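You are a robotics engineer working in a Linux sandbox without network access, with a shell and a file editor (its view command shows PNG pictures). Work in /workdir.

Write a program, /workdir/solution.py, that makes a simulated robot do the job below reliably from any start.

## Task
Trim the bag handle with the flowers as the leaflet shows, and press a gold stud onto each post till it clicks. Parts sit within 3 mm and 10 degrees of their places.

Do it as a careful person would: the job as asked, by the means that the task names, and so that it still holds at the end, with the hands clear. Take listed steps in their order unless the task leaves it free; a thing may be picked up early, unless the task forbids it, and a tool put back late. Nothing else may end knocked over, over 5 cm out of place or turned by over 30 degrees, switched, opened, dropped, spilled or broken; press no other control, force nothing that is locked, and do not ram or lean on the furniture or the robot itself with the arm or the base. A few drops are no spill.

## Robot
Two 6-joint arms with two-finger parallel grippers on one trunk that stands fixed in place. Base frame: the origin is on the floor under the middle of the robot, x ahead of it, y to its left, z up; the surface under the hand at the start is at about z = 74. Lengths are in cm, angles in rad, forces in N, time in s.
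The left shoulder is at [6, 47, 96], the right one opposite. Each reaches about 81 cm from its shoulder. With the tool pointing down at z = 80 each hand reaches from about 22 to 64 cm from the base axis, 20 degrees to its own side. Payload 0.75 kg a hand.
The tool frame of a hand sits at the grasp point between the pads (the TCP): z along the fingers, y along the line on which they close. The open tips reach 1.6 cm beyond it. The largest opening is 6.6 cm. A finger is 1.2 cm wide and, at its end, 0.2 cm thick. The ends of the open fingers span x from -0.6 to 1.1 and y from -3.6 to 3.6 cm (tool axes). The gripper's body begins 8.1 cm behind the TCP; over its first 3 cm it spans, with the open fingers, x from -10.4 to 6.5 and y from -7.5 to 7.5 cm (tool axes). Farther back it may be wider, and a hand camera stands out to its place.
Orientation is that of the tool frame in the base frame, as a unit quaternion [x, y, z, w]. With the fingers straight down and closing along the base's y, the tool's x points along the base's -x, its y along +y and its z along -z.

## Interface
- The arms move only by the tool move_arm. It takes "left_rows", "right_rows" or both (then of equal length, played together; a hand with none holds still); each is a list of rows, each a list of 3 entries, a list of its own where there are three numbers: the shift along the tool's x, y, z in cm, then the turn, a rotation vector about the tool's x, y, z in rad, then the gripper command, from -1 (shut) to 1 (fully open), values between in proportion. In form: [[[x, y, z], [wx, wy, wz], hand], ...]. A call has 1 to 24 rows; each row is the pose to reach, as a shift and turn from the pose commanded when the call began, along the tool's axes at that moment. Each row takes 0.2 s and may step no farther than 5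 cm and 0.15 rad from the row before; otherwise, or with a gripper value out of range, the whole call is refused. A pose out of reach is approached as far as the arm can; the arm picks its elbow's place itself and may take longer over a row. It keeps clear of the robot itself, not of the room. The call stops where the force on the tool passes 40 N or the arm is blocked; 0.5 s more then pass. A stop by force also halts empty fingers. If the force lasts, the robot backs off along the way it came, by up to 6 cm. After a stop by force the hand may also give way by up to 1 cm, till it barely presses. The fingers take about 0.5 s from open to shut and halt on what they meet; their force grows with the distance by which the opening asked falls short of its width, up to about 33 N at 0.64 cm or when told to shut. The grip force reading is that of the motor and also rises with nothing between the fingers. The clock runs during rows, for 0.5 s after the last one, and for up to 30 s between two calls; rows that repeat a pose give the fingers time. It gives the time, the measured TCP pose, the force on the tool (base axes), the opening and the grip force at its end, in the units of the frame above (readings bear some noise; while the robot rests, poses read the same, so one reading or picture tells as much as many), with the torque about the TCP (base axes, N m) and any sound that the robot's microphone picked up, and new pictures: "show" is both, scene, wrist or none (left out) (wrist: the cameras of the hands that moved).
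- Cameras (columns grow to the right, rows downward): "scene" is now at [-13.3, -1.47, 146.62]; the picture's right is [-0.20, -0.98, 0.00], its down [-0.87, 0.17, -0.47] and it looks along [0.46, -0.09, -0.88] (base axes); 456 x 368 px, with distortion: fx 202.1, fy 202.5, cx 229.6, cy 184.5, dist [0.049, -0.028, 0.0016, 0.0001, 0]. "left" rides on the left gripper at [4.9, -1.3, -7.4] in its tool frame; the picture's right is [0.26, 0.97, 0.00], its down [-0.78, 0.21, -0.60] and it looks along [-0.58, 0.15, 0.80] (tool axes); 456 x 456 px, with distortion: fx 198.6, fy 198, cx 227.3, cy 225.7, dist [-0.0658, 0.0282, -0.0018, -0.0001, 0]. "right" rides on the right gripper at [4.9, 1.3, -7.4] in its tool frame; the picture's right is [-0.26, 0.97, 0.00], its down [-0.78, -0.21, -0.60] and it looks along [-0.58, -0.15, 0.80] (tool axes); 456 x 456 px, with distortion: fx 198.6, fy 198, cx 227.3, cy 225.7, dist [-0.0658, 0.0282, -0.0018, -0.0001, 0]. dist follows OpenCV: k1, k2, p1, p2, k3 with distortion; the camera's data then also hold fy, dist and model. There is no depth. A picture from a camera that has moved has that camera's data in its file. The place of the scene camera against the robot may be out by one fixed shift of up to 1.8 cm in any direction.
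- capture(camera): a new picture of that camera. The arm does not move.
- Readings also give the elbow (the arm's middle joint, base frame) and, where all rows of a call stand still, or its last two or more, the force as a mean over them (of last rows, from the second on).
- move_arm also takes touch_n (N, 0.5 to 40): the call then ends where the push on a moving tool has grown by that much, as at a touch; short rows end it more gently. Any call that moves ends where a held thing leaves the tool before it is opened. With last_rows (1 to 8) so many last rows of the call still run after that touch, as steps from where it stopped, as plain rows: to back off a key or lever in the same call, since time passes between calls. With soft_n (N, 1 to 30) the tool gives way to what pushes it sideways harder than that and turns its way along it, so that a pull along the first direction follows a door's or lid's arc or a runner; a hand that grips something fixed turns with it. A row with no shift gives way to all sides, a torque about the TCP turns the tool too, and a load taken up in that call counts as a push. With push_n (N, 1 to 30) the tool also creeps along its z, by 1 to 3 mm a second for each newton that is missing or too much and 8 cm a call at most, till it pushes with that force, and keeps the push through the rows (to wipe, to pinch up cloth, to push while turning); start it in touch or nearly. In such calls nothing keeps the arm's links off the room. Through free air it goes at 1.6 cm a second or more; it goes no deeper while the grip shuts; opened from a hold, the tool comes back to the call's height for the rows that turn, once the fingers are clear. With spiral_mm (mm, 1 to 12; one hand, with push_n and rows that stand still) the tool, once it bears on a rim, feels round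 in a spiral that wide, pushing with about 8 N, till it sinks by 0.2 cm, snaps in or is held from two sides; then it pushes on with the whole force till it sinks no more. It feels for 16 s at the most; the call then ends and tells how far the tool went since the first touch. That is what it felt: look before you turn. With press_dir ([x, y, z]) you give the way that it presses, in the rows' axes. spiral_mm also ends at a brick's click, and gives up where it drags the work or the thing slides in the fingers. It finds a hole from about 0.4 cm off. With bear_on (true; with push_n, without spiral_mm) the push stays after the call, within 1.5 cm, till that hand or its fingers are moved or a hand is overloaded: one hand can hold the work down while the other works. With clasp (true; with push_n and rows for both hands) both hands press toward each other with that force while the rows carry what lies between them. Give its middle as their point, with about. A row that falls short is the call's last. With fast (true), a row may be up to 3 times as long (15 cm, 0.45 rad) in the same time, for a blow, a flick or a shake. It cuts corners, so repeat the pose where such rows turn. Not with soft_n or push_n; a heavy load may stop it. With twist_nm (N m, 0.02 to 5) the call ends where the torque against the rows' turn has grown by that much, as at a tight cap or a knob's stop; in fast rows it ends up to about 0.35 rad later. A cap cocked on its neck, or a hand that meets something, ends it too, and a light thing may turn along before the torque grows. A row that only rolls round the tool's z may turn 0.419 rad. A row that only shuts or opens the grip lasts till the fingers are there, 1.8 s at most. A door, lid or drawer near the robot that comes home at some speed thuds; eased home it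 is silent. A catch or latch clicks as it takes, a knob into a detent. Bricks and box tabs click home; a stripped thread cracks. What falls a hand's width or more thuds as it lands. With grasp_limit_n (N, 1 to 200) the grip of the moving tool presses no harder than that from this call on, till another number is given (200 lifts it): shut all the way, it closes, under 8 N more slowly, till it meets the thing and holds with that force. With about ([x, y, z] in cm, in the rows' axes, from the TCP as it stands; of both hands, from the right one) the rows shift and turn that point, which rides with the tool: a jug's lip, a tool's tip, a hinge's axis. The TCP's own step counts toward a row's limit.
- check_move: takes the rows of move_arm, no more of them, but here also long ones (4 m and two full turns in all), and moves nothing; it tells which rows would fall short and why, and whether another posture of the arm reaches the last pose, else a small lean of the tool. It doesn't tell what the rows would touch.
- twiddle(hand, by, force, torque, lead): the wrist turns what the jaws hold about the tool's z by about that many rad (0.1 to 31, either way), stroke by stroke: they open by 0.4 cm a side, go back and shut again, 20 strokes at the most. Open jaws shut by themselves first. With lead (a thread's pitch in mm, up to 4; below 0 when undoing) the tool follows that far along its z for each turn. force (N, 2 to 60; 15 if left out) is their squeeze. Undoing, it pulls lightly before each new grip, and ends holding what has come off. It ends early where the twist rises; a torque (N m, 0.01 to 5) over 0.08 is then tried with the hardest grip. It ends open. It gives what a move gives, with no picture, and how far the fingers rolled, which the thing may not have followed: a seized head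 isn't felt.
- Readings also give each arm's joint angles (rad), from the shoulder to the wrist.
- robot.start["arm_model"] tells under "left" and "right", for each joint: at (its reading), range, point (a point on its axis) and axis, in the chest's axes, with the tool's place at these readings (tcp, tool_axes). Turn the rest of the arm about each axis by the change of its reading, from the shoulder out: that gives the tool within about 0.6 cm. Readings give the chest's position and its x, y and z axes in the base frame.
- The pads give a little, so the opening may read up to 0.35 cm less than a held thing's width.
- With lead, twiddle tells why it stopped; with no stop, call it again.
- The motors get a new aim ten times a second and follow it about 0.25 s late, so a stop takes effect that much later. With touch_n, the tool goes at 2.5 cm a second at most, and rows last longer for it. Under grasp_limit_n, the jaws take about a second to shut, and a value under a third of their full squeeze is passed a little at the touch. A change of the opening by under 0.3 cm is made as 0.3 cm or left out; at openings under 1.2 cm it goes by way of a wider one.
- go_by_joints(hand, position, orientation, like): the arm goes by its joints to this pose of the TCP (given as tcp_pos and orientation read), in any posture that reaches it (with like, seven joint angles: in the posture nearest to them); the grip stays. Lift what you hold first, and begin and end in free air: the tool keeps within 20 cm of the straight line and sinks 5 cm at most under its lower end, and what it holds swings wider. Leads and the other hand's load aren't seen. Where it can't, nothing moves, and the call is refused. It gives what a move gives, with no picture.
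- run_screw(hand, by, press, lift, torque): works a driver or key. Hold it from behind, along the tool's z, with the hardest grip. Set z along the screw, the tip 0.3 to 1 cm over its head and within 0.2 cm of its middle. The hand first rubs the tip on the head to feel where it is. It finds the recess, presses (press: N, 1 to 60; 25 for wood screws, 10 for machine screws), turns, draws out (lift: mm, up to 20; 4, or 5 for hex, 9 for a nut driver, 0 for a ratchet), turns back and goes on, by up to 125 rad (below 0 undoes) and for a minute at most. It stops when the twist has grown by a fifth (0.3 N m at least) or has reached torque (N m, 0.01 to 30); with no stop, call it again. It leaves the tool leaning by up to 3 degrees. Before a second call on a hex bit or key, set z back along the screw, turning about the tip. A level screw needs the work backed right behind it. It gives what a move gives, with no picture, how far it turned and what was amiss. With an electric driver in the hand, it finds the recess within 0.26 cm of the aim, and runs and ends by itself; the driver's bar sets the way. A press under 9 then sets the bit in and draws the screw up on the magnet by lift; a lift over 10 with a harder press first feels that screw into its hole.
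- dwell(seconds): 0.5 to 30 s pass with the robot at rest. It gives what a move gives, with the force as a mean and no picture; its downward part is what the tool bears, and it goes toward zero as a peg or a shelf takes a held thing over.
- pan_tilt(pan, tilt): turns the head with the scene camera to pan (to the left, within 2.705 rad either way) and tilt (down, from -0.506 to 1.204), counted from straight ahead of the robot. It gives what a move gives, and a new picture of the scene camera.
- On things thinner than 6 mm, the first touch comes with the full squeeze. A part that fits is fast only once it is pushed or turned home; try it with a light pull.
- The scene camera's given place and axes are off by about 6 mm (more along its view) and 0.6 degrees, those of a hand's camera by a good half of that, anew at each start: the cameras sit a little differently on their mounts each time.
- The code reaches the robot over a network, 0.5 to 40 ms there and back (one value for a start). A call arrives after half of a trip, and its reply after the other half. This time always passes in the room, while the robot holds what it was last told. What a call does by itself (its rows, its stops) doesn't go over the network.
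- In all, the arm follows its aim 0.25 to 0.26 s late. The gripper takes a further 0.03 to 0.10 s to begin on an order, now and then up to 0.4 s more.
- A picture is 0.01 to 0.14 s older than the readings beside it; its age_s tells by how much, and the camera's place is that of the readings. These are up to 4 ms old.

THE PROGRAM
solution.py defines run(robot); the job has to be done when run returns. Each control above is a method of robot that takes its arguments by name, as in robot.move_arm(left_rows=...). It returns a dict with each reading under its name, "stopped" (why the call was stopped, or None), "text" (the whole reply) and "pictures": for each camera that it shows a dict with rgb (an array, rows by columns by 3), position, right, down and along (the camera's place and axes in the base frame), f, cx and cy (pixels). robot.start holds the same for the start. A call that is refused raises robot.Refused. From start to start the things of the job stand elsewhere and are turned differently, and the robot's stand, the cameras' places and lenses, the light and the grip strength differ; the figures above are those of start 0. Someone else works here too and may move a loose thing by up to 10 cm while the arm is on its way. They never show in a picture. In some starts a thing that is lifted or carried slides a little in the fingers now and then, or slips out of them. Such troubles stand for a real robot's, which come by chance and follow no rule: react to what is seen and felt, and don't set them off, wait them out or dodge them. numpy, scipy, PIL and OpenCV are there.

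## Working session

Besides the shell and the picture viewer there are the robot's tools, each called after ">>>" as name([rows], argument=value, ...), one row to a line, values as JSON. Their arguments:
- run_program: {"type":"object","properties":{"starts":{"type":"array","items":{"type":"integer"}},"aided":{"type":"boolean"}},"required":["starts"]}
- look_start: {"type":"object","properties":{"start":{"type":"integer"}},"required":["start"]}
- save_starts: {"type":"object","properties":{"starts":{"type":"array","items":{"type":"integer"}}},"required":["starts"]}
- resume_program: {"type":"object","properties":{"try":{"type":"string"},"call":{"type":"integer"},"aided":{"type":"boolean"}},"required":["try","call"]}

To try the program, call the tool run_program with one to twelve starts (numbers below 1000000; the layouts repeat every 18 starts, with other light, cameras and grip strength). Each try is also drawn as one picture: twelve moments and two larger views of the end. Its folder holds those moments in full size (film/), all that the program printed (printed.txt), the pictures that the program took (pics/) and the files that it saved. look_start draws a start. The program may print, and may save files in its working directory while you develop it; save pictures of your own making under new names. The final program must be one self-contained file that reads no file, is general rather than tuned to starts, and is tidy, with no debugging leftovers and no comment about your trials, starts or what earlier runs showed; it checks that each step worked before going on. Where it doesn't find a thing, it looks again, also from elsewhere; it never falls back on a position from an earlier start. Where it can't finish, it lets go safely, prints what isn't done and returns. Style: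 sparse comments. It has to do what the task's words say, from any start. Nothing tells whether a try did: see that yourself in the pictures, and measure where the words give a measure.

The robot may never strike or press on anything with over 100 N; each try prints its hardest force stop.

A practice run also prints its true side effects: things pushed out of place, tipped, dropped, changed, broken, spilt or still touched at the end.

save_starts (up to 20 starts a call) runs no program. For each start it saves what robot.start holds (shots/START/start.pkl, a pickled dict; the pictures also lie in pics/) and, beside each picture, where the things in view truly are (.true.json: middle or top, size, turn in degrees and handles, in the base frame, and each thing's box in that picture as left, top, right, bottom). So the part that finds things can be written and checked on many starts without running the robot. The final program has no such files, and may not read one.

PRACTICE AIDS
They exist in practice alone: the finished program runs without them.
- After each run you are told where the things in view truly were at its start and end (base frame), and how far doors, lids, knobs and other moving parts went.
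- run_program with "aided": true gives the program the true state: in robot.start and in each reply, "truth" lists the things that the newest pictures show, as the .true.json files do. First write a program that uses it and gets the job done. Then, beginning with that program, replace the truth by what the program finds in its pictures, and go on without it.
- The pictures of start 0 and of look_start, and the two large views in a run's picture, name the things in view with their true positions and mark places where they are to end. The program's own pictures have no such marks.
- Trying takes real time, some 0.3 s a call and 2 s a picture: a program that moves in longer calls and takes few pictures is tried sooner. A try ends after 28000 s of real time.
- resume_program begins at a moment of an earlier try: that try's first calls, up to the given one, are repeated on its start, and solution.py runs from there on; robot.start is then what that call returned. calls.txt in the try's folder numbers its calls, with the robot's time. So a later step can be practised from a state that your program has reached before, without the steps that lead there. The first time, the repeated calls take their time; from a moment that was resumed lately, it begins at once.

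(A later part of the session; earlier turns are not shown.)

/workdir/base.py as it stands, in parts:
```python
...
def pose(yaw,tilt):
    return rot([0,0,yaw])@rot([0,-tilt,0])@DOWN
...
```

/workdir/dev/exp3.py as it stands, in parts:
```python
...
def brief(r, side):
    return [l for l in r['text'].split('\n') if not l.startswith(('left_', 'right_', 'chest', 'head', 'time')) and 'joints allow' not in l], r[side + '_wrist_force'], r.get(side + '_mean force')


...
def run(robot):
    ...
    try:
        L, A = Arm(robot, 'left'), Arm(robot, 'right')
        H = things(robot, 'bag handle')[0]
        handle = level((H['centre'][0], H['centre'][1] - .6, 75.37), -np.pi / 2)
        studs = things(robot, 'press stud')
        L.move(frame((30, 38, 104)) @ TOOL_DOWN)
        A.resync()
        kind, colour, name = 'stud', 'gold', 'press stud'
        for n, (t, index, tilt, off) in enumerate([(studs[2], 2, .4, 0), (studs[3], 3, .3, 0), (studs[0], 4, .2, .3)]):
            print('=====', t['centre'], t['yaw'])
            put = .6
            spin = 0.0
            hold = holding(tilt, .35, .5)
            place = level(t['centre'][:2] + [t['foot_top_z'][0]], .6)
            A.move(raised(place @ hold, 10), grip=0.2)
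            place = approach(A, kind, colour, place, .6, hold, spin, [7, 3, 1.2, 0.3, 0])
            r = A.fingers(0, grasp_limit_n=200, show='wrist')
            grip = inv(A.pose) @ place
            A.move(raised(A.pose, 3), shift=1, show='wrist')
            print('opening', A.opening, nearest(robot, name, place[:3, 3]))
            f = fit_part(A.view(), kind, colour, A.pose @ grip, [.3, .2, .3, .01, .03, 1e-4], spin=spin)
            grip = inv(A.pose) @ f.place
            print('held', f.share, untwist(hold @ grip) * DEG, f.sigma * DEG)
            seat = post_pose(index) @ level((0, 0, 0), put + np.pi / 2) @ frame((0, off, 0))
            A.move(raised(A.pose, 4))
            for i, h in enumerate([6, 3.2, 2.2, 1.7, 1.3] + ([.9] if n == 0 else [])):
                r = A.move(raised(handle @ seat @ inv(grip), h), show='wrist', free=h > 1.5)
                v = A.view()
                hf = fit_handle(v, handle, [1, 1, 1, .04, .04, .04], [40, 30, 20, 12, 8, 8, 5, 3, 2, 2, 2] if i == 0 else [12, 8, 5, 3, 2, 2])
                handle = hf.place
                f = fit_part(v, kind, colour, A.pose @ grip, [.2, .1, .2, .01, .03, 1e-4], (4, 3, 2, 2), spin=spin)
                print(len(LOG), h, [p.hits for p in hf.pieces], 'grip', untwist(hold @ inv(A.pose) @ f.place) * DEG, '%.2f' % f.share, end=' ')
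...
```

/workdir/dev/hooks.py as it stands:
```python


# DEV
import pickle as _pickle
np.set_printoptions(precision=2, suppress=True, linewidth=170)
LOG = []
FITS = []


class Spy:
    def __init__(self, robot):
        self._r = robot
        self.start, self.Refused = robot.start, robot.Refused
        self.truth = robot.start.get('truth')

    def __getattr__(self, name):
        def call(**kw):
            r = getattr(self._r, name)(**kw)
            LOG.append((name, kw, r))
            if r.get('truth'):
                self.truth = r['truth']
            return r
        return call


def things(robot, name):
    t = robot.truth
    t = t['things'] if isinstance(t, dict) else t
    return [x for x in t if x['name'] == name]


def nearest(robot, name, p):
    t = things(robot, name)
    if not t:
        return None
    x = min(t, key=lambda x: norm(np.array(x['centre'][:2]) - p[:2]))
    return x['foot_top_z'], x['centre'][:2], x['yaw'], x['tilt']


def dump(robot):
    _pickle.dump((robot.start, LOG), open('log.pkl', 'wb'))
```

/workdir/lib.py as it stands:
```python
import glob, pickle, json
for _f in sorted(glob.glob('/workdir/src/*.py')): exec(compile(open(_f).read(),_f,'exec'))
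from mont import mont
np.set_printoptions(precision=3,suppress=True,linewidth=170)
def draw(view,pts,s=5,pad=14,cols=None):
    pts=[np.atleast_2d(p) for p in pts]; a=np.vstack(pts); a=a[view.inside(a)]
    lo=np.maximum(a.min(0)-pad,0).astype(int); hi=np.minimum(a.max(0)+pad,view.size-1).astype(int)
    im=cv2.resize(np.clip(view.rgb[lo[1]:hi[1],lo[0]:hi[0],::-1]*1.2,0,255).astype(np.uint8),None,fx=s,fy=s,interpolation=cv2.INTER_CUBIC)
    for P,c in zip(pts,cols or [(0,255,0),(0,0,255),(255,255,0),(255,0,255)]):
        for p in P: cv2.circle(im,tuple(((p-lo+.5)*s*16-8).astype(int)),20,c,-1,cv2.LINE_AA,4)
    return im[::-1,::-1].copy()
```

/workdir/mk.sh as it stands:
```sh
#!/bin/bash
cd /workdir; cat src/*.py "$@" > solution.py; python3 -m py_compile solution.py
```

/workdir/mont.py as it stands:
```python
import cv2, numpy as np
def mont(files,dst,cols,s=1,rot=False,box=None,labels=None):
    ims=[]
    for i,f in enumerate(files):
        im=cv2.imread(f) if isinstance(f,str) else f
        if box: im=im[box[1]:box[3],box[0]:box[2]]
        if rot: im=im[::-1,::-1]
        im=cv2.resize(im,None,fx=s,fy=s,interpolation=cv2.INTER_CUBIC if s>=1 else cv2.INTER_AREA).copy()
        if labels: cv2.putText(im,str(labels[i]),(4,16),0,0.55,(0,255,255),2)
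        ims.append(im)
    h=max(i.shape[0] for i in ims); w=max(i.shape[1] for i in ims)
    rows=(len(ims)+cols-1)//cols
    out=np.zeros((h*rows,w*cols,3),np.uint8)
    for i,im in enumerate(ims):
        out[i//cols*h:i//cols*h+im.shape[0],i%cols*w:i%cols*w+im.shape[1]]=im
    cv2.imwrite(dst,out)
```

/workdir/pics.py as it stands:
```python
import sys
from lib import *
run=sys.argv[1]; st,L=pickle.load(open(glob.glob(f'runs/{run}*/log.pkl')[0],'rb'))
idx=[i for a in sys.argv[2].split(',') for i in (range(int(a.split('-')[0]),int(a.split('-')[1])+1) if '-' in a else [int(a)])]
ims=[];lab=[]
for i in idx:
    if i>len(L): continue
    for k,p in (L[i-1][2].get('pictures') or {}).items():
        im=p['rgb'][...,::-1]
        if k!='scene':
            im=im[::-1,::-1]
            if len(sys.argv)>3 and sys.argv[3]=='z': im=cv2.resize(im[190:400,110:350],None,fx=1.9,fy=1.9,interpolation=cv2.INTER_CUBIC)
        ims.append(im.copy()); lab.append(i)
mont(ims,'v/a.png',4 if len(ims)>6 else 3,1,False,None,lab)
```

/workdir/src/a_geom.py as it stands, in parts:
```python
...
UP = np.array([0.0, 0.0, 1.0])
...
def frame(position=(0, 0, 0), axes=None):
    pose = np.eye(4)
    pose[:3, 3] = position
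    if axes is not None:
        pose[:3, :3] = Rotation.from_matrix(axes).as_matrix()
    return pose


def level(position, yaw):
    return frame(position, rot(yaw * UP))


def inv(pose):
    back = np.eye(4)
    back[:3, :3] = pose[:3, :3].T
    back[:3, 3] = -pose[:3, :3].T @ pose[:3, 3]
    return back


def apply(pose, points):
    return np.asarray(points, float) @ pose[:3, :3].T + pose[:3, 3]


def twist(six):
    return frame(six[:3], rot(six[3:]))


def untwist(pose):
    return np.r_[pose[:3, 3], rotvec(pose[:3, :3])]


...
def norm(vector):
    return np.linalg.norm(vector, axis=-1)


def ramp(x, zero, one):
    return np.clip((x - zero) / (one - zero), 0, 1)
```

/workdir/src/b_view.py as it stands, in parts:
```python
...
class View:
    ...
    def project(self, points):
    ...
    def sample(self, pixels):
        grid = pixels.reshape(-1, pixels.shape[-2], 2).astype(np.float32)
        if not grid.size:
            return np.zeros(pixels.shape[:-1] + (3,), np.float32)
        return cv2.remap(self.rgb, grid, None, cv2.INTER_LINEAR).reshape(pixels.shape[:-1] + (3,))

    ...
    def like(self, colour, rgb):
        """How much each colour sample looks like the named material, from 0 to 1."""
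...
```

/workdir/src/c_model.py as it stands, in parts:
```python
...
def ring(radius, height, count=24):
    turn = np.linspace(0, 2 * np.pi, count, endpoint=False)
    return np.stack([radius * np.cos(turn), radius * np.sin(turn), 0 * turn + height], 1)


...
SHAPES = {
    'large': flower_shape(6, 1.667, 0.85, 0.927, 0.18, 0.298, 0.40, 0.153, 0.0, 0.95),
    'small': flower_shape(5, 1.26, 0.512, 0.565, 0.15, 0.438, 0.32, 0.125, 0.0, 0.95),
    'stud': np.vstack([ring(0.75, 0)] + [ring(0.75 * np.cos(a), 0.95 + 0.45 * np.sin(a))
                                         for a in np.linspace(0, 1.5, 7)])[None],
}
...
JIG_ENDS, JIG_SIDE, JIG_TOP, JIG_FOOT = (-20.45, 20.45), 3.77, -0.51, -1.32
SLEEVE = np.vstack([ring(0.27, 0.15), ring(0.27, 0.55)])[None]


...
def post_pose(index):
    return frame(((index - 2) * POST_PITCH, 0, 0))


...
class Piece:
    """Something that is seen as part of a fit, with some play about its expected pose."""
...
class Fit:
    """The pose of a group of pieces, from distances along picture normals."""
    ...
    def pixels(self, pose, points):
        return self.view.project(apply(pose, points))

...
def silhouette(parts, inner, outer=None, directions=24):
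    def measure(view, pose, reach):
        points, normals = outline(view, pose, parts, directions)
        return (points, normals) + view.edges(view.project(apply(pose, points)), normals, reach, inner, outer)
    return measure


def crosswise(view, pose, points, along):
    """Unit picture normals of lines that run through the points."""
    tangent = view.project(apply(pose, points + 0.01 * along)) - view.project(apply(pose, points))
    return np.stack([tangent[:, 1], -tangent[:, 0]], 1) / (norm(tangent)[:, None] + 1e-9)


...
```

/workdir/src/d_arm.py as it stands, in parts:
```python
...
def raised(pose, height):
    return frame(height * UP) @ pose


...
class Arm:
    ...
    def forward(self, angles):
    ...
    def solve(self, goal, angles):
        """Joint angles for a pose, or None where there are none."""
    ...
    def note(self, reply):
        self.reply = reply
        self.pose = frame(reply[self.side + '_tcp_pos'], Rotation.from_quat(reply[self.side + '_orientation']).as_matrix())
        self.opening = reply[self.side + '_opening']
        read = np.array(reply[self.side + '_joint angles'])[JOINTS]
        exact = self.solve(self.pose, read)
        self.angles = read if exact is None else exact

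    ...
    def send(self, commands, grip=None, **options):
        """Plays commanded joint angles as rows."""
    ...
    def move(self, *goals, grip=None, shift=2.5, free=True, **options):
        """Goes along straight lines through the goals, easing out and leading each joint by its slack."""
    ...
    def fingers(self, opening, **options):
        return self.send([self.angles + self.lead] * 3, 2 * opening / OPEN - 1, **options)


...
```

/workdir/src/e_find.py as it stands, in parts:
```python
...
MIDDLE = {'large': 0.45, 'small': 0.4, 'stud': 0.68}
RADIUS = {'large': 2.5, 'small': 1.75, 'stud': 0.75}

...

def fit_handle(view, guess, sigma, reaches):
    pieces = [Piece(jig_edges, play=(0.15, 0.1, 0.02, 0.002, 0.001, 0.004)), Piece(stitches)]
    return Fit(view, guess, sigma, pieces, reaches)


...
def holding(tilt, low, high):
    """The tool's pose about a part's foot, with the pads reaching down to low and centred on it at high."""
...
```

```bash
cd /workdir && cut -c1-420 runs/010_start8/printed.txt | sed 's/  */ /g'; python3 pics.py 010 9,10,14-22,36-42 z
```

```text
===== [38.6, -7.6, 74.7] -106.0
4 h 7 share 0.98 place [38.85 -7.92 73.53] miss [ 0.01 0.45 7.65 -0.01 -0.03 0.16]
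5 h 3 share 0.92 place [38.74 -7.79 73.63] miss [ 0.01 -0.23 2.9 -0.13 -0.11 0.03]
6 h 1.2 share 0.92 place [38.63 -7.76 73.78] miss [0.01 0. 0.9 0. 0.09 0.28]
7 h 0.3 share 0.88 place [38.69 -7.71 73.69] miss [-0.03 0.06 0.34 0.01 -0.04 0.05]
8 h 0 share 0.85 place [38.66 -7.72 73.72] miss [ 0.02 -0.02 0.14 0.01 -0.04 0.05]
opening 1.36 ([76.6, 78.1], [38.5, -7.8], -107.0, 1)
held 0.7083333333333334 [-0.07 -0.03 -0.07 -0.09 -0.14 -0.07] [0.08 0.02 0.08 0.57 1.67 0.01]
12 6 [90, 174] grip [-0.12 -0.02 -0.01 -0.1 -0.46 -0.07] 0.67 rel [ 0.4 0. 6.29 2.09 1.75 121.6 ] ([81.6, 83.1], [49.6, 1.6], -106.0, 1) [49.5, 2.0] [-5.7, -6.3, -0.2]
13 3.2 [54, 168] grip [-0.05 -0.03 -0.11 -0.06 -0.2 -0.07] 0.27 rel [ 0.09 0.14 3.32 0.27 -0.07 124.11] ([78.7, 80.2], [49.6, 1.9], -104.0, 2) [49.5, 2.0] [-4.3, -5.3, 0.6]
14 2.2 [49, 147] grip [-0.08 -0.04 -0.06 -0.09 -0.13 -0.07] 0.40 rel [ 0.73 -0.05 2.19 -0.18 0.06 124.42] ([77.5, 79.0], [49.5, 1.8], -104.0, 2) [49.5, 2.0] [-0.8, -1.3, 1.5]
15 1.7 [47, 117] grip [-0.08 -0.04 -0.05 -0.11 -0.13 -0.07] 0.42 rel [ 0.22 -0.17 1.72 -0.24 -0.11 124.39] ([77.1, 78.6], [49.3, 2.3], -104.0, 2) [49.5, 2.0] [-5.1, -6.5, -0.1]
16 1.3 [45, 114] grip [-0.08 -0.04 -0.06 -0.1 -0.23 -0.07] 0.35 rel [ 0.09 -0.09 1.39 -0.13 -0.2 124.39] ([76.8, 78.3], [49.4, 2.4], -104.0, 2) [49.5, 2.0] [-4.8, -5.4, 1.9]
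17 0.9 [43, 118] grip [-0.09 -0.02 -0.08 -0.11 -0.17 -0.07] 0.35 rel [ -0.02 -0. 1.39 0.51 0.03 124.62] ([76.8, 78.3], [49.6, 2.6], -103.0, 2) [49.6, 2.1] [-4.9, -4.5, 4.3]
18 ([], [-9.0, -10.1, 24.4], [-7.09, -8.15, 19.15]) ([75.1, 77.2], [50.8, 3.5], -53.0, 92) ['stopped', 'text', 'time', "right joints allow a turn about the tool's z of", 'chest position', 'chest axes', 'head pan, tilt', 'truth', 'pictures']
lead0 [50.92 3.43 77. ]
after [50.96 3.48 77. ] [-7.3, -8.5, 25.6]
open [51.31 3.25 76.93]
21 end [50.74 2.88 77.91] ([75.1, 77.2], [50.7, 3.3], -56.0, 90)
resync [-0.05 -0. -0.13 0. 0. 0. ]
===== [29.1, -9.4, 74.7] -6.0
25 h 7 share 1.00 place [29.48 -9.74 73.58] miss [-0.17 0.57 7.56 0.25 0.02 -0.11]
26 h 3 share 0.94 place [29.39 -9.59 73.6 ] miss [ 0.03 -0.26 3.1 0.21 -0.09 -0.11]
27 h 1.2 share 0.88 place [29.25 -9.55 73.75] miss [ 0.13 -0.24 0.99 0.07 -0.06 0.12]
28 h 0.3 share 0.81 place [29.25 -9.55 73.76] miss [ 0.08 0.11 0.27 0.17 -0.09 0.14]
29 h 0 share 0.79 place [29.23 -9.55 73.83] miss [-0.06 -0.07 -0.21 -0.08 0.12 -0.16]
opening 1.36 ([76.8, 78.3], [29.2, -9.5], -8.0, 1)
held 0.6875 [ 0.05 -0.01 0.17 0.21 -0.42 0.07] [0.07 0.02 0.08 0.57 1.69 0.01]
33 6 [85, 154] grip [ 0.07 -0.03 0.14 0.22 -0.57 0.07] 0.69 rel [ -0.11 0.4 6.18 0.11 -0.19 123.99] ([81.6, 83.1], [49.8, -3.1], -5.0, 1) [49.4, 2.0] [-3.4, -5.5, 1.2]
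34 3.2 [56, 138] grip [ 0.05 -0.03 0.17 0.19 -0.49 0.07] 0.35 rel [ 0.3 0.04 3.36 0.21 -0.02 124.04] ([78.7, 80.2], [49.4, -3.4], -5.0, 1) [49.4, 2.0] [1.0, 0.6, 1.5]
35 2.2 [50, 112] grip [-0.01 0.03 0.25 0.18 -0.55 0.07] 0.46 rel [ 0.03 -0.07 2.4 0.25 -0.27 124.36] ([77.7, 79.2], [49.4, -3.2], -5.0, 1) [49.4, 2.0] [-4.5, -4.5, 0.5]
36 1.7 [47, 110] grip [ 0.07 0.03 0.18 0.18 -0.49 0.07] 0.44 rel [ -0.12 0.09 1.95 0.51 -0.19 124.53] ([77.3, 78.8], [49.5, -3.1], -4.0, 1) [49.4, 2.0] [0.1, -0.2, 1.7]
37 1.3 [50, 100] grip [ 0.03 0. 0.25 0.2 -0.46 0.07] 0.25 rel [ 0.12 -0.1 1.47 0.55 -0.42 124.62] ([76.8, 78.3], [49.4, -3.3], -4.0, 1) [49.4, 2.0] [0.5, 1.5, 4.8]
38 (['the right tool went since the first touch: [0.61, 0.82, -1.52]'], [5.4, 6.3, 11.1], [-0.05, -0.1, 9.97]) ([75.3, 77.5], [50.0, -2.4], -7.0, 25) ['stopped', 'text', 'time', "right joints allow a turn about the tool's z of", 'the right tool went since the first touch', 'chest position', 'chest axes', 'head pan, tilt', 'truth', 'pictures']
lead0 [50.16 -2.41 77.04]
after [50.13 -2.43 77.03] [5.3, 5.8, 11.5]
open [50.26 -2.74 77.01]
41 end [49.53 -2.95 79.82] ([75.4, 76.8], [49.5, -2.6], -12.0, 0)
resync [-0. -0.03 -0.14 0. 0. -0. ]
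===== [25.1, -12.3, 74.7] 109.0
45 h 7 share 1.00 place [ 25.43 -12.61 73.58] miss [-0.05 0.45 7.57 0.01 -0.08 0.24]
46 h 3 share 0.60 place [ 25.32 -12.46 73.66] miss [-0.03 -0.09 3.06 0.3 -0.04 -0.1 ]
47 h 1.2 share 0.52 place [ 25.18 -12.5 73.8 ] miss [ 0.13 0.02 1.15 0.2 -0.01 -0.22]
48 h 0.3 share 0.52 place [ 25.11 -12.52 73.93] miss [ 0.16 -0.01 0.25 0.07 -0.34 0.02]
49 h 0 share 0.46 place [ 24.99 -12.54 74.08] miss [ 0.11 -0.05 -0.2 0.02 -0.09 0.13]
opening 1.36 ([76.9, 78.4], [25.0, -12.3], 108.0, 0)
held 0.6666666666666666 [ 0.05 -0.03 0.04 0.07 -0.25 0.02] [0.07 0.02 0.09 0.57 1.7 0.01]
53 6 [79, 118] grip [ 0.02 0.02 -0.1 0.09 -0.47 0.02] 0.27 rel [ -0.57 -0.04 6.15 0.31 0.01 123.94] ([81.5, 82.9], [49.4, -8.6], 109.0, 1) [49.4, 2.1] [-4.0, -4.1, -0.6]
54 3.2 [70, 72] grip [-0. 0. -0.05 0.05 -0.33 0.02] 0.40 rel [ -0.04 -0.03 3.33 0.53 -0.71 124.49] ([78.6, 80.0], [49.5, -9.1], 109.0, 0) [49.4, 2.1] [0.8, 0.9, 0.6]
55 2.2 [69, 62] grip [ 0. -0.02 -0.01 0.05 -0.3 0.02] 0.25 rel [ -0.15 -0.2 2.08 0.18 -0.01 124.39] ([77.3, 78.8], [49.3, -9.0], 109.0, 1) [49.4, 2.1] [-4.7, -4.2, 1.3]
56 1.7 [71, 60] grip [-0.07 -0.07 -0.03 0.07 -0.3 0.02] 0.25 rel [ -0.09 -0.2 1.71 -0. 0.14 124.37] ([76.9, 78.4], [49.3, -8.9], 109.0, 1) [49.4, 2.1] [-3.0, -3.2, 1.1]
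57 1.3 [67, 60] grip [-0.02 -0.02 -0.02 0.06 -0.3 0.02] 0.17 rel [ -0.21 -0.12 1.55 0.43 -0.21 124.4 ] ([76.8, 78.3], [49.4, -8.9], 109.0, 1) [49.4, 2.1] [-0.3, -0.8, 7.0]
58 (['the right tool went since the first touch: [0.75, 0.34, -1.91]', 'stopped in row 3 (right hand): it sank and bears again, or is held from two sides; the commanded pose is now the measured one'], [-0.2, -0.2, 3.6], [1.21, 0.29, 13.38]) ([75.2, 77.2], [50.3, -8.4], 123.0, 87) ['stopped', 'text', 'time', "right joints allow a turn about the tool's z of", 'the right tool went since the first touch', 'chest position
lead0 [50.29 -8.49 77.01]
after [50.29 -8.49 77.02] [-0.1, -0.1, 1.4]
open [50.28 -8.47 77.04]
61 end [50.41 -8.29 82.09] ([75.4, 76.9], [50.4, -8.7], 124.0, 87)
resync [-0.1 -0.11 -0.02 0. -0. -0. ]
{'stopped': None, 'text': 'right hand would fall short: row 2 (row 2: joint 2 at its end (1 is at the shoulder); short by 43.1 cm and 0.0 rad; no clear posture reaches the last pose from here)', 'right hand would fall short': 'row 2 (row 2: joint 2 at its end (1 is at the shoulder); short by 43.1 cm and 0.0 rad; no clear posture reaches the last pose from here)', 'truth': [{'name': 'large flower', 'centre': [41.0, 17
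{'stopped': None, 'text': 'every row is in reach', 'every row is in reach': '', 'truth': [{'name': 'large flower', 'centre': [41.0, 17.0, 75.8], 'size': [5.0, 4.6, 0.8], 'yaw': -47.0, 'tilt': 0, 'foot_top_z': [75.4, 76.2]}, {'name': 'large flower', 'centre': [33.6, 22.1, 75.8], 'size': [5.0, 4.6, 0.8], 'yaw': -98.0, 'tilt': 0, 'foot_top_z': [75.4, 76.2]}, {'name': 'large flower', 'centre': [40.0, 9.1, 75.8], 'size': 
```

View /workdir/v/a.png

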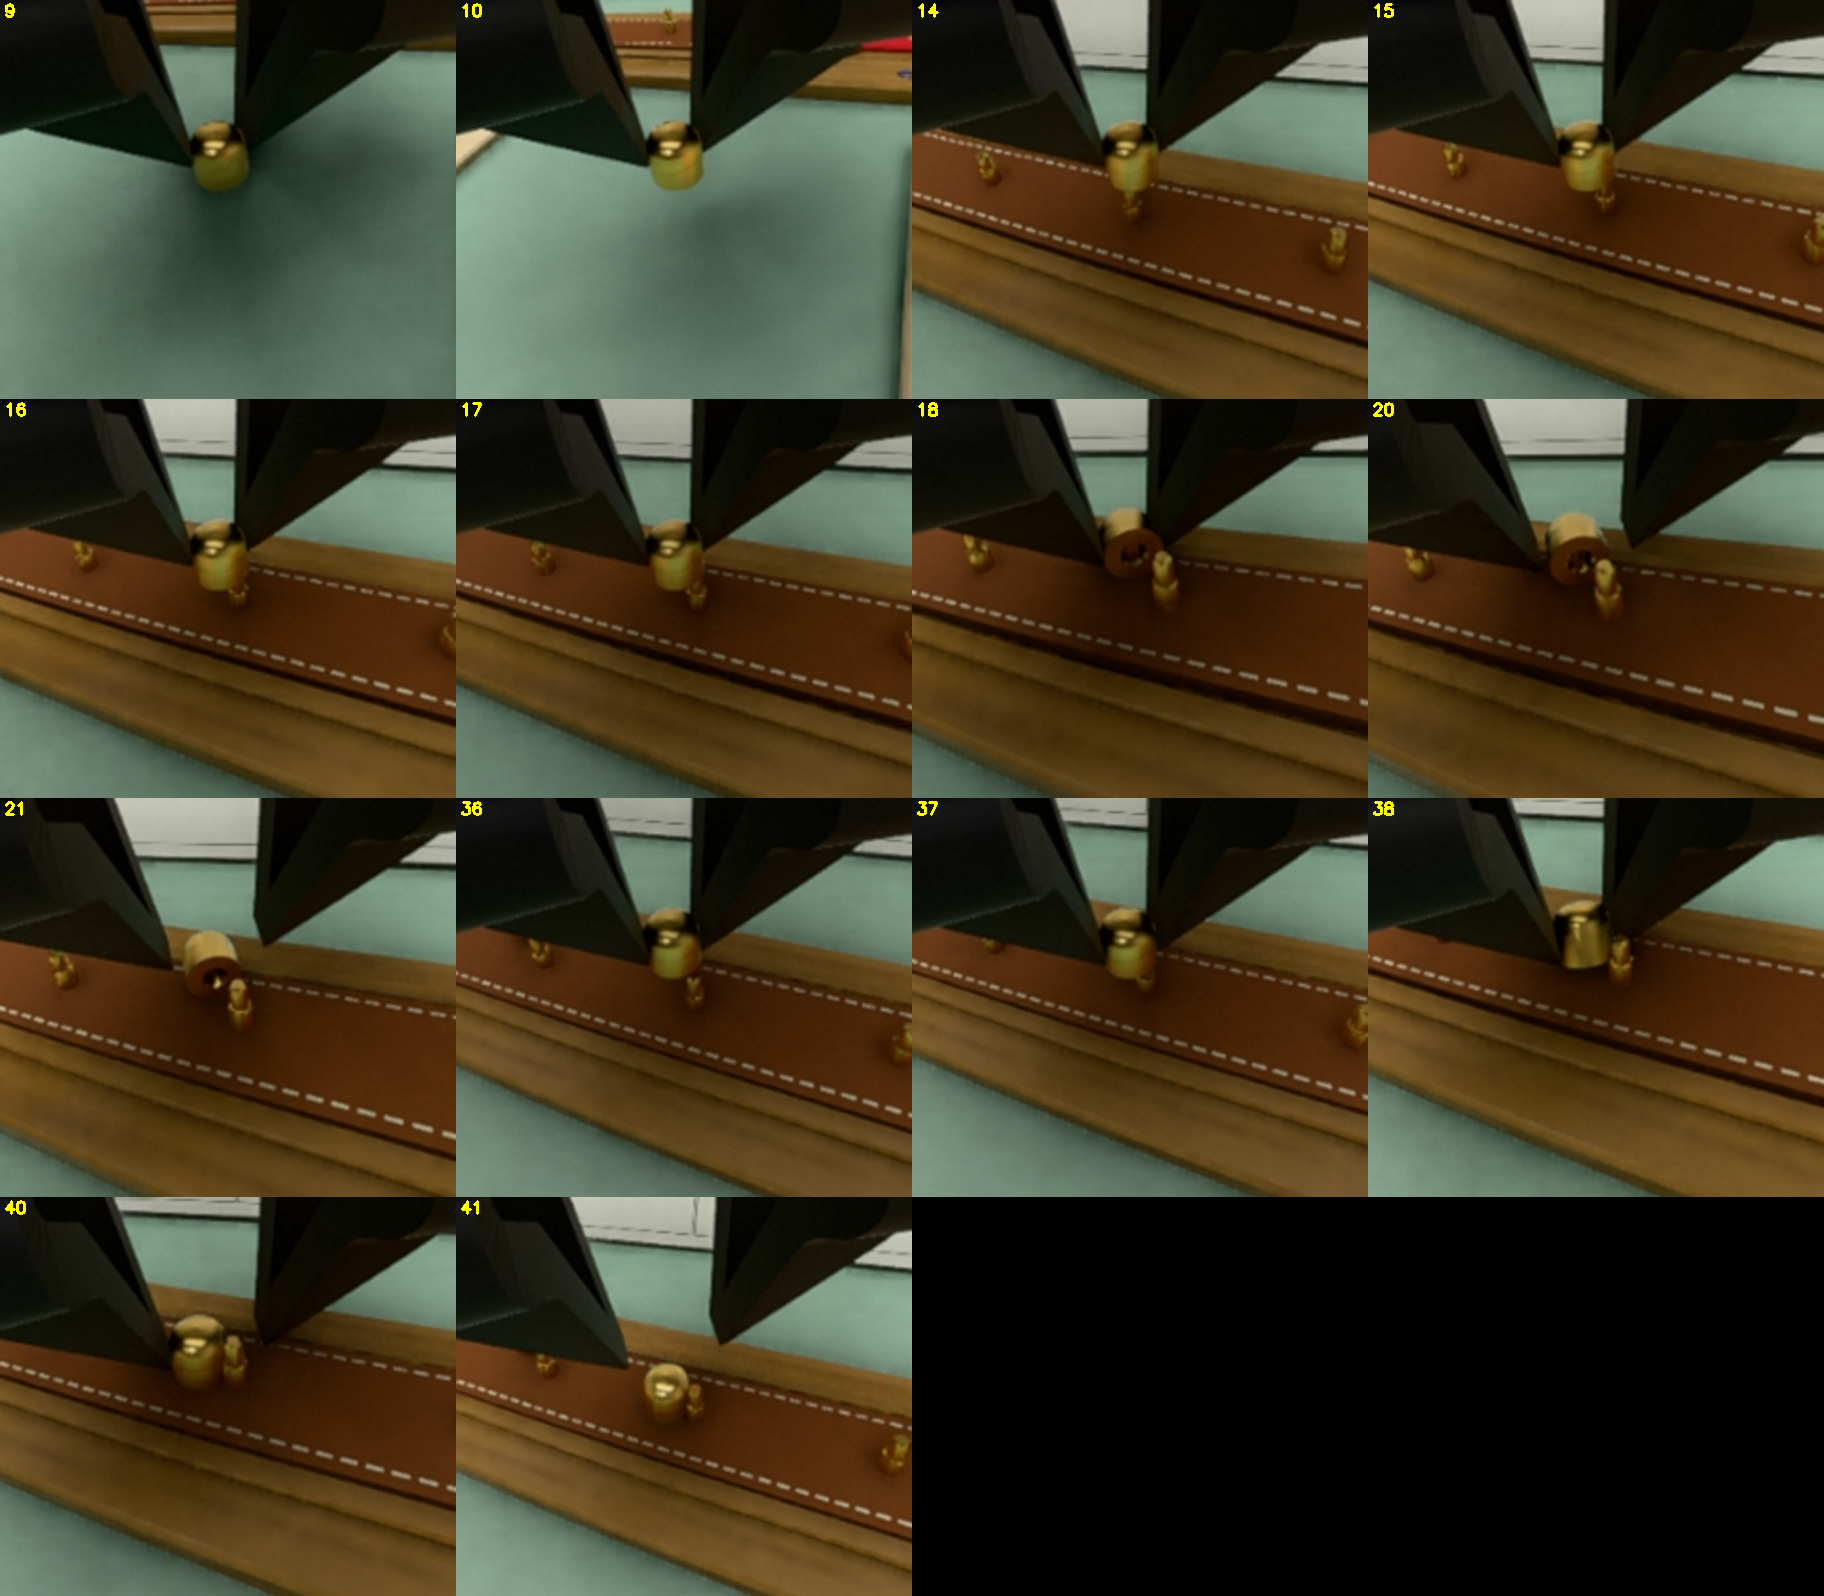

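```bash
cd /workdir && python3 - <<'E'
s=open('src/c_model.py').read()
s=s.replace("SLEEVE = np.vstack([ring(0.27, 0.15), ring(0.27, 0.55)])[None]\n","")
s+='''

def bare_post(view, pose, reach):
    """Where along the strap a post stands, from its yellow against the leather."""
    x_axis = np.eye(3)[0]
    points = np.array([0.45, 0.6, 0.75, 0.9, 1.05])[:, None] * UP
    start = view.project(apply(pose, points))
    sideways = view.project(apply(pose, points + 0.01 * x_axis)) - start
    normals = crosswise(view, pose, points, UP)
    scale = np.sum(sideways * normals, 1) / 0.01
    offsets = 0.05 * np.arange(-46, 47)
    rgb = view.sample(view.project(apply(pose, points[:, None] + offsets[:, None] * x_axis)))
    shine = cv2.blur(view.like('brass', rgb).astype(np.float32), (7, 1))
    leather = cv2.blur(view.like('leather', rgb).astype(np.float32), (7, 1))
    score = shine[:, 12:-12] * np.minimum(leather[:, :-24], leather[:, 24:])
    score *= abs(offsets[12:-12] * scale[:, None]) < reach + 4
    near = abs(np.arange(score.shape[1]) - score.argmax(1)[:, None]) <= 6
    shift = (score * near) @ offsets[12:-12] / (np.sum(score * near, 1) + 1e-6)
    return points, normals, shift * scale, ramp(score.max(1), 0.15, 0.5) * (1 if reach > 2 else 0.2)
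'''
open('src/c_model.py','w').write(s)
s=open('src/e_find.py').read()
a=s.index('def fit_handle'); b=s.index('PAD =')
s=s[:a]+'''def fit_handle(view, guess, index, stacks, sigma, reaches):
    """Fits jig, stitches, posts and the flowers on them; the guess and the result are the foot of one post."""
    back = inv(post_pose(index))
    pieces = [Piece(jig_edges, back, (0.1, 0.1, 0.02, 0.002, 0.001, 0.004)), Piece(stitches, back)]
    for k, stack in enumerate(stacks):
        if not stack:
            pieces.append(Piece(bare_post, back @ post_pose(k)))
        for kind, colour in stack[:2]:
            pieces.append(Piece(silhouette(SHAPES[kind], colour), raised(back @ post_pose(k), SEAT[kind]),
                                (0.04, 0.04, 0.04, 0.03, 0.03, 0.08)))
    return Fit(view, guess, sigma, pieces, reaches)


'''+s[b:]
s=s.replace("RADIUS = {","SEAT = {'large': 0.0, 'small': 0.27, 'stud': 0.6}\nRADIUS = {")
open('src/e_find.py','w').write(s)
E
cat > replay.py <<'E'
from lib import *
class Fake:
    def __init__(s,st): s.start=st
def load(run):
    st,L=pickle.load(open(glob.glob(f'runs/{run}*/log.pkl')[0],'rb'))
    A={k:Arm(Fake(st),k) for k in ('left','right')}
    def view(i,side=None):
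        r=L[i-1][2]; side=side or [k for k in r['pictures'] if k!='scene'][0]
        a=A[side]
        j=i
        while side+'_tcp_pos' not in L[j-1][2]: j-=1
        a.note(L[j-1][2]); a.reply=r
        return a,a.view()
    return st,L,view
def truth(r,name,p):
    t=[x for x in r.get('truth') or [] if x['name']==name]
    return min(t,key=lambda x:norm(np.array(x['centre'][:2])-p[:2])) if t else None
def overlay(fit,s=3):
    good=[];bad=[]
    for p in fit.pieces:
        pts,n,fo,w=p.measure(fit.view,fit.pose@p.pose,2); px=fit.pixels(fit.pose@p.pose,pts)
        ok=(w>.1)&(abs(fo)<1); good.append(px[ok]); bad.append(px[~ok])
    return draw(fit.view,[np.vstack(good),np.vstack(bad)],s=s)
DEG=np.array([1,1,1,57.3,57.3,57.3])
E
cat > t1.py <<'E'
from replay import *
import time
st,L,view=load('010')
for idx,calls in ((2,range(12,18)),(3,range(33,38)),(4,range(53,58))):
  for dy in (-1,0,1):
    P=level((49.5,2+dy,75.37),-np.pi/2)@post_pose(idx); out=[]
    for n,i in enumerate(calls):
        a,v=view(i); t=time.time()
        f=fit_handle(v,P,idx,[[]]*5,[1,1,1,.04,.04,.04] if n==0 else [.2,.2,.2,.01,.01,.01],[40,30,20,12,8,8,5,3,2,2,2] if n==0 else [6,4,3,2,2])
        P=f.place; out.append(P[:3,3])
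    print(idx,dy,np.round(out,2).tolist(),[p.hits for p in f.pieces],round(time.time()-t,2))
E
python3 t1.py
```

```text
2 -1 [[49.57, 1.56, 75.12], [49.54, 1.62, 75.15], [49.52, 1.68, 75.14], [49.54, 1.71, 75.19], [49.55, 1.7, 75.18], [49.6, 1.79, 75.16]] [41, 119, 0, 0, 0, 0, 0] 0.09
2 0 [[49.57, 1.56, 75.12], [49.54, 1.62, 75.15], [49.52, 1.68, 75.14], [49.54, 1.71, 75.19], [49.55, 1.7, 75.18], [49.6, 1.79, 75.16]] [41, 119, 0, 0, 0, 0, 0] 0.09
2 1 [[49.57, 1.56, 75.12], [49.54, 1.62, 75.15], [49.52, 1.68, 75.14], [49.54, 1.71, 75.19], [49.55, 1.7, 75.18], [49.6, 1.79, 75.16]] [41, 119, 0, 0, 0, 0, 0] 0.1
3 -1 [[49.52, -4.1, 75.21], [49.45, -3.98, 75.2], [49.45, -3.95, 75.2], [49.44, -3.92, 75.21], [49.46, -3.89, 75.21]] [51, 104, 0, 0, 0, 0, 0] 0.11
3 0 [[49.52, -4.1, 75.21], [49.45, -3.98, 75.2], [49.45, -3.95, 75.2], [49.44, -3.92, 75.21], [49.46, -3.89, 75.21]] [52, 104, 0, 0, 0, 0, 0] 0.12
3 1 [[49.52, -4.1, 75.21], [49.45, -3.98, 75.2], [49.45, -3.95, 75.2], [49.44, -3.92, 75.21], [49.46, -3.89, 75.21]] [52, 104, 0, 0, 0, 0, 0] 0.11
4 -1 [[49.47, -9.54, 75.28], [49.42, -9.46, 75.25], [49.42, -9.42, 75.26], [49.42, -9.4, 75.25], [49.45, -9.38, 75.26]] [67, 60, 0, 0, 0, 0, 0] 0.1
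4 0 [[49.47, -9.54, 75.28], [49.42, -9.46, 75.25], [49.42, -9.42, 75.26], [49.42, -9.4, 75.25], [49.45, -9.38, 75.26]] [67, 60, 0, 0, 0, 0, 0] 0.1
4 1 [[49.47, -9.54, 75.28], [49.42, -9.46, 75.25], [49.42, -9.42, 75.26], [49.42, -9.4, 75.25], [49.45, -9.38, 75.26]] [67, 60, 0, 0, 0, 0, 0] 0.1
```

```bash
cd /workdir && cat > t2.py <<'E'
from replay import *
st,L,view=load('010')
a=Arm(Fake(st),'right')
cmd=None; rows=[]
for i,(n,kw,r) in enumerate(L):
    if n=='go_by_joints': cmd=frame(kw['position'],Rotation.from_quat(kw['orientation']).as_matrix())
    elif n=='move_arm' and 'right_rows' in kw and cmd is not None:
        row=kw['right_rows'][-1]; cmd=cmd@twist(np.r_[row[0],row[1]])
        if 'push_n' in kw: cmd=None
    else: continue
    if cmd is None: continue
    a.note(r); q=a.solve(cmd,a.angles); Jm=a.forward(a.angles)[1]
    tau=Jm[:3].T@np.array(r['right_wrist_force'])/100+Jm[3:].T@np.array(r['right_moment'])/20
    rows.append(np.r_[q-a.angles,tau])
R=np.array(rows)
for j in range(6):
    A=np.stack([R[:,j],np.ones(len(R))],1); x=np.linalg.lstsq(A,R[:,6+j],rcond=None)[0]
    print(j,x,np.std(R[:,6+j]-A@x),np.std(R[:,6+j]),np.std(R[:,j]))
E
python3 t2.py
```

```text
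0 [-30.089  -0.038] 0.28748069552536976 0.29859688351632585 0.002682582588801717
1 [-62.038  -0.879] 0.8539328644833372 1.0515604866697843 0.009891653852060372
2 [-58.561  -0.289] 0.8372134154772897 0.9418660631541292 0.00736820071587843
3 [-2.17  -0.006] 0.09088099848243061 0.09125291673269155 0.003793245843635621
4 [-6.357  0.265] 0.5717143281579159 0.5726255410211959 0.005079384040266537
5 [0.585 0.005] 0.03750558752898951 0.03757849023717292 0.003996491039402969
```

```bash
cd /workdir && python3 - <<'E'
s=open('dev/exp3.py').read()
a=s.index("            seat = post_pose"); b=s.index("    finally")
s=s[:a]+'''            seat = level((0, 0, 0), put + np.pi / 2) @ frame((0, off, 0))
            post = handle @ post_pose(index)
            A.move(raised(A.pose, 4))
            for i, h in enumerate([6, 3.2, 2.2, 1.8, 1.55]):
                r = A.move(raised(post @ seat @ inv(grip), h), show='wrist', free=h > 1.5)
                v = A.view()
                hf = fit_handle(v, post, index, [[]] * 5, [1, 1, 1, .04, .04, .04] if i == 0 else [.2, .2, .2, .01, .01, .01], [40, 30, 20, 12, 8, 8, 5, 3, 2, 2, 2] if i == 0 else [6, 4, 3, 2, 2])
                post = hf.place
                print(len(LOG), h, 'rel', untwist(inv(post) @ A.pose @ grip) * DEG, nearest(robot, name, post[:3, 3]), nearest(robot, 'bag handle', post[:3, 3])[1], r['right_wrist_force'])
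            K = np.array([80, 80, 80, 40, 10, 10.]) if n else np.array([80, 80, 80, 40, 40, 40.])
            base = A.lead.copy()
            for F in (2, 4, 6, 8, 11, 14, 18, 22, 26, 30):
                tau = A.forward(A.angles)[1][:3].T @ (-F * UP) / 100
                q0 = A.solve(raised(post @ seat @ inv(grip), (inv(post) @ A.pose @ grip)[2, 3]), A.angles)
                c0, c1 = A.angles + A.lead, q0 + base + tau / K
                r = A.send([c0 + (c1 - c0) * u for u in (.3, .6, .85, 1, 1, 1)], show='wrist')
                post = fit_handle(A.view(), post, index, [[]] * 5, [.2, .2, .2, .01, .01, .01], [6, 4, 3, 2, 2]).place
                print(len(LOG), F, 'rel', untwist(inv(post) @ A.pose @ grip) * DEG, nearest(robot, name, post[:3, 3]), brief(r, 'right'), 'lead', np.round(1000 * (A.lead - base)))
                if 'click' in r['text']:
                    break
            c0, c1 = A.angles + A.lead, A.angles + base
            A.send([c0 + (c1 - c0) * u for u in (.3, .6, .85, 1, 1, 1)])
            A.fingers(2.5, show='wrist')
            A.move(raised(A.pose, 4), show='wrist', free=False)
            print(len(LOG), 'end', A.pose[:3, 3], nearest(robot, name, post[:3, 3]))
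            A.move(raised(A.pose, 4), free=False)
'''+s[b:]
s=s.replace("(studs[0], 4, .2, .3)","(studs[0], 4, .2, .15)")
open('dev/exp3.py','w').write(s)
E
./mk.sh dev/hooks.py dev/exp3.py; cat >> dev/hooks.py <<'E'
E
python3 - <<'E'
s=open('/workdir/dev/hooks.py').read()
s=s.replace('''    _pickle.dump((robot.start, LOG), open('log.pkl', 'wb'))''','''    _pickle.dump((robot.start, LOG), open('log.pkl', 'wb'))
    print(' ' * 3000)''')
open('/workdir/dev/hooks.py','w').write(s)
E
./mk.sh dev/hooks.py dev/exp3.py
```

```text
(no output)
```

>>> run_program(starts=[8], aided=true)

```text
start 8: the program crashed; ended at 41 s after 25 calls; force stops 4, the hardest at 47 N; side effects: wj stud is still touched; picture: runs/011_start8/film.png
truly, at the start (base frame, cm): large flower middle [41.0, 17.0, 75.8], turned -47.0 degrees; large flower middle [33.6, 22.1, 75.8], turned -98.0 degrees; large flower middle [40.0, 9.1, 75.8], turned -30.0 degrees; large flower middle [31.5, 6.2, 75.8], turned -64.0 degrees; large flower middle [32.6, 14.2, 75.8], turned -81.0 degrees; small flower middle [32.3, -22.3, 75.8], turned -84.0 degrees; small flower middle [38.2, -26.8, 75.8], turned -33.0 degrees; small flower middle [33.5, -15.8, 75.8], turned -101.0 degrees; small flower middle [39.4, -20.3, 75.8], turned -50.0 degrees; small flower middle [31.0, -28.8, 75.8], turned -67.0 degrees; press stud middle [25.1, -12.3, 74.7], turned 109.0 degrees; press stud middle [33.8, 39.2, 74.7], turned 19.0 degrees; press stud middle [38.6, -7.6, 74.7], turned -106.0 degrees; press stud middle [29.1, -9.4, 74.7], turned -6.0 degrees; large peg board middle [36.5, 13.6, 75.0], turned -98.0 degrees; bag handle middle [49.5, 2.0, 75.9], turned -90.0 degrees
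truly, at the end (base frame, cm): large flower middle [41.0, 17.0, 75.8], turned -47.0 degrees; large flower middle [33.6, 22.1, 75.8], turned -98.0 degrees; large flower middle [40.0, 9.1, 75.8], turned -30.0 degrees; large flower middle [31.5, 6.2, 75.8], turned -64.0 degrees; large flower middle [32.6, 14.2, 75.8], turned -81.0 degrees; small flower middle [32.3, -22.3, 75.8], turned -84.0 degrees; small flower middle [38.2, -26.8, 75.8], turned -33.0 degrees; small flower middle [33.5, -15.8, 75.8], turned -101.0 degrees; small flower middle [39.4, -20.3, 75.8], turned -50.0 degrees; small flower middle [31.0, -28.8, 75.8], turned -67.0 degrees; press stud middle [33.8, 39.2, 74.7], turned 19.0 degrees; press stud middle [49.6, 2.1, 77.0], turned -109.0 degrees; bag handle middle [49.6, 2.1, 75.9], turned -90.0 degrees; large peg board middle [36.5, 13.6, 75.0], turned -98.0 degrees; leaflet middle [69.1, 7.6, 87.3], turned -86.0 degrees; small peg board middle [35.5, -22.9, 75.0], turned -101.0 degrees
                                                                                                                                                                                                                                                                                                                                                                                                                                                                                                                                                                                                                                                                                                                                                                                                                                                                                                                                                                                                                                                                                                                                                                                                                                                                                                                                                                                                                               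                                                                                                                                                                                                                                    
Traceback (most recent call last):
  File "solution.py", line 721, in run
    r = A.send([c0 + (c1 - c0) * u for u in (.3, .6, .85, 1, 1, 1)], show='wrist')
  File "solution.py", line 491, in send
    self.note(self.robot.move_arm(**{self.side + '_rows': rows}, **options))
              ~~~~~~~~~~~~~~~~~~~^^^^^^^^^^^^^^^^^^^^^^^^^^^^^^^^^^^^^^^^^^
  File "solution.py", line 631, in call
    r = getattr(self._r, name)(**kw)
Refused: row 1 steps farther than a row can; nothing moved
```

```bash
cd /workdir && cut -c1-420 runs/011_start8/printed.txt | sed 's/  */ /g' | grep -v share
```

```text
===== [38.6, -7.6, 74.7] -106.0
opening 1.36 ([76.7, 78.2], [38.5, -7.8], -106.0, 0)
held 0.6875 [-0.02 -0.04 0.11 0.09 -0.34 -0.03] [0.08 0.02 0.09 0.57 1.67 0.01]
12 6 rel [ 0.4 0.08 6.28 1.67 1.89 121.57] ([81.6, 83.1], [49.6, 1.6], -106.0, 0) [49.5, 2.0] [-5.2, -6.5, 0.2]
13 3.2 rel [ 0.03 0.24 3.56 0.71 -0.24 124.28] ([78.9, 80.4], [49.8, 2.0], -104.0, 2) [49.5, 2.0] [-0.4, -0.5, 1.1]
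14 2.2 rel [ 0.29 -0.02 2.02 0.11 -0.07 124.55] ([77.3, 78.9], [49.5, 1.7], -103.0, 2) [49.5, 2.0] [-3.0, -3.1, -0.2]
15 1.8 rel [ 0.22 -0.06 1.74 -0.32 0.1 124.63] ([77.1, 78.6], [49.4, 1.8], -103.0, 2) [49.5, 2.0] [-4.4, -4.8, 0.4]
16 1.55 rel [ 0.01 0.07 1.62 0.23 -0.04 124.58] ([77.0, 78.5], [49.6, 2.0], -103.0, 2) [49.5, 2.0] [-1.1, -1.5, 0.4]
17 2 rel [ 0.05 -0.06 0.9 -0.76 0.51 124.05] ([76.2, 77.7], [49.4, 1.9], -104.0, 2) ([], [-2.1, -5.0, 3.4], [-3.16, -4.04, 3.52]) lead [ 0. 0. 20. -2. -4. -2.]
18 4 rel [ 0. 0.06 0.85 0.06 -0.14 124.2 ] ([76.2, 77.7], [49.5, 1.9], -105.0, 0) ([], [-0.8, -0.6, 15.7], [1.25, 1.48, 16.42]) lead [-1. 27. 25. 6. 5. -5.]
19 6 rel [ 0.09 -0.08 0.12 -0.55 -0.06 124.24] ([76.2, 77.7], [49.4, 1.9], -109.0, 0) ([], [3.7, 3.8, 16.5], [3.08, 3.35, 17.46]) lead [-2. 37. 28. 8. 15. -6.]
20 8 rel [ 0.09 -0.08 -0.23 -0.35 -0.13 124.41] ([76.2, 77.7], [49.4, 1.9], -109.0, 0) ([], [1.2, 0.2, 30.3], [0.35, 0.26, 30.1]) lead [-1. 58. 39. 10. 11. -4.]
21 11 rel [ 0.07 -0.06 -0.14 0.02 -0.08 124.06] ([76.3, 77.7], [49.5, 2.0], -109.0, 0) (['stops so far: 1, the hardest at 40 N', 'stopped in row 6 (right hand): the force on the tool passed its limit at 40 N (the readings are from after the stop); the commanded pose is now the measured one'], [2.0, 2.9, 0.2], [-4.86, -6.88, 38.61]) lead [-2. 7. 18. 3. -2. -4.]
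22 14 rel [ 0.08 -0.06 -0.12 0.2 -0.08 124.06] ([76.3, 77.7], [49.6, 2.0], -109.0, 0) (['stops so far: 2, the hardest at 46 N', 'stopped in row 6 (right hand): the force on the tool passed its limit at 46 N (the readings are from after the stop); the commanded pose is now the measured one'], [2.0, 3.3, -0.3], [2.15, 1.09, 37.24]) lead [-2. 7. 18. 3. -2. -4.]
23 18 rel [ 0.1 -0.08 -0.13 0.22 -0.23 123.98] ([76.3, 77.7], [49.6, 2.0], -109.0, 0) (['stops so far: 3, the hardest at 47 N', 'stopped in row 5 (right hand): the force on the tool passed its limit at 47 N (the readings are from after the stop); the commanded pose is now the measured one'], [0.8, 2.2, 0.7], None) lead [-2. 7. 18. 3. -2. -4.]
24 22 rel [ 0.11 -0.09 -0.12 0.2 -0.14 124.21] ([76.3, 77.7], [49.6, 2.0], -109.0, 0) (['right hand out of reach, approached as far as the arm can: row 3 (row 3: joint 2 at its end (1 is at the shoulder); short by 0.9 cm and 0.017 rad)', 'stops so far: 4, the hardest at 47 N', 'stopped in row 4 (right hand): the force on the tool passed its limit at 46 N (the readings are from after the stop); the commanded po
 
Traceback (most recent call last):
 File "solution.py", line 721, in run
 r = A.send([c0 + (c1 - c0) * u for u in (.3, .6, .85, 1, 1, 1)], show='wrist')
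 File "solution.py", line 491, in send
 self.note(self.robot.move_arm(**{self.side + '_rows': rows}, **options))
 ~~~~~~~~~~~~~~~~~~~^^^^^^^^^^^^^^^^^^^^^^^^^^^^^^^^^^^^^^^^^^
 File "solution.py", line 631, in call
 r = getattr(self._r, name)(**kw)
Refused: row 1 steps farther than a row can; nothing moved
```

```bash
cd /workdir && python3 - <<'E'
s=open('dev/exp3.py').read()
a=s.index("            K = np.array"); b=s.index("    finally")
s=s[:a]+'''            K = np.array([300, 300, 300, 150, 150, 150.])
            A.move(raised(post @ seat @ inv(grip), .75), shift=.3, free=False, show='wrist')
            post = fit_handle(A.view(), post, index, [[]] * 5, [.2, .2, .2, .01, .01, .01], [6, 4, 3, 2, 2]).place
            print(len(LOG), 'set rel', untwist(inv(post) @ A.pose @ grip) * DEG, nearest(robot, name, post[:3, 3]), brief(A.reply, 'right'))
            A.fingers(2.5, show='wrist')
            A.move(raised(A.pose, 2), free=False)
            A.fingers(0, show='wrist')
            print(len(LOG), nearest(robot, name, post[:3, 3]))
            tip = holding(tilt, 0, .05)
            for h in (3.2, 2.8, 2.5):
                A.move(raised(post @ seat @ tip, h), show='wrist')
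                post = fit_handle(A.view(), post, index, [[]] * 5, [.2, .2, .2, .01, .01, .01], [6, 4, 3, 2, 2]).place
                print(len(LOG), h, 'rel', untwist(inv(post) @ A.pose @ inv(tip)) * DEG, nearest(robot, name, post[:3, 3]))
            A.move(raised(post @ seat @ tip, 2.2), free=False)
            base = A.lead.copy()
            for F in (2, 6, 10, 14, 18, 22, 26, 30):
                tau = A.forward(A.angles)[1][:3].T @ (-F * UP) / 100
                q0 = A.solve(raised(post @ seat @ tip, (inv(post) @ A.pose @ inv(tip))[2, 3]), A.angles)
                c0, c1 = A.angles + A.lead, q0 + base + tau / K
                r = A.send([c0 + (c1 - c0) * u for u in (.3, .6, .85, 1, 1, 1)], show='wrist')
                post = fit_handle(A.view(), post, index, [[]] * 5, [.2, .2, .2, .01, .01, .01], [6, 4, 3, 2, 2]).place
                print(len(LOG), F, 'rel', untwist(inv(post) @ A.pose @ inv(tip)) * DEG, nearest(robot, name, post[:3, 3]), brief(r, 'right'), 'lead', np.round(1000 * (A.lead - base)))
                if 'click' in r['text'] or r['stopped']:
                    break
            c0, c1 = A.angles + A.lead, A.angles + base
            A.send([c0 + (c1 - c0) * u for u in (.3, .6, .85, 1, 1, 1)])
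            A.move(raised(A.pose, 4), show='wrist', free=False)
            print(len(LOG), 'end', A.pose[:3, 3], nearest(robot, name, post[:3, 3]))
            A.move(raised(A.pose, 4), free=False)
'''+s[b:]
open('dev/exp3.py','w').write(s)
s=open('/workdir/dev/hooks.py').read()
s=s.replace('''
    print(' ' * 3000)''','')
open('/workdir/dev/hooks.py','w').write(s)
E
./mk.sh dev/hooks.py dev/exp3.py
```

```text
(no output)
```

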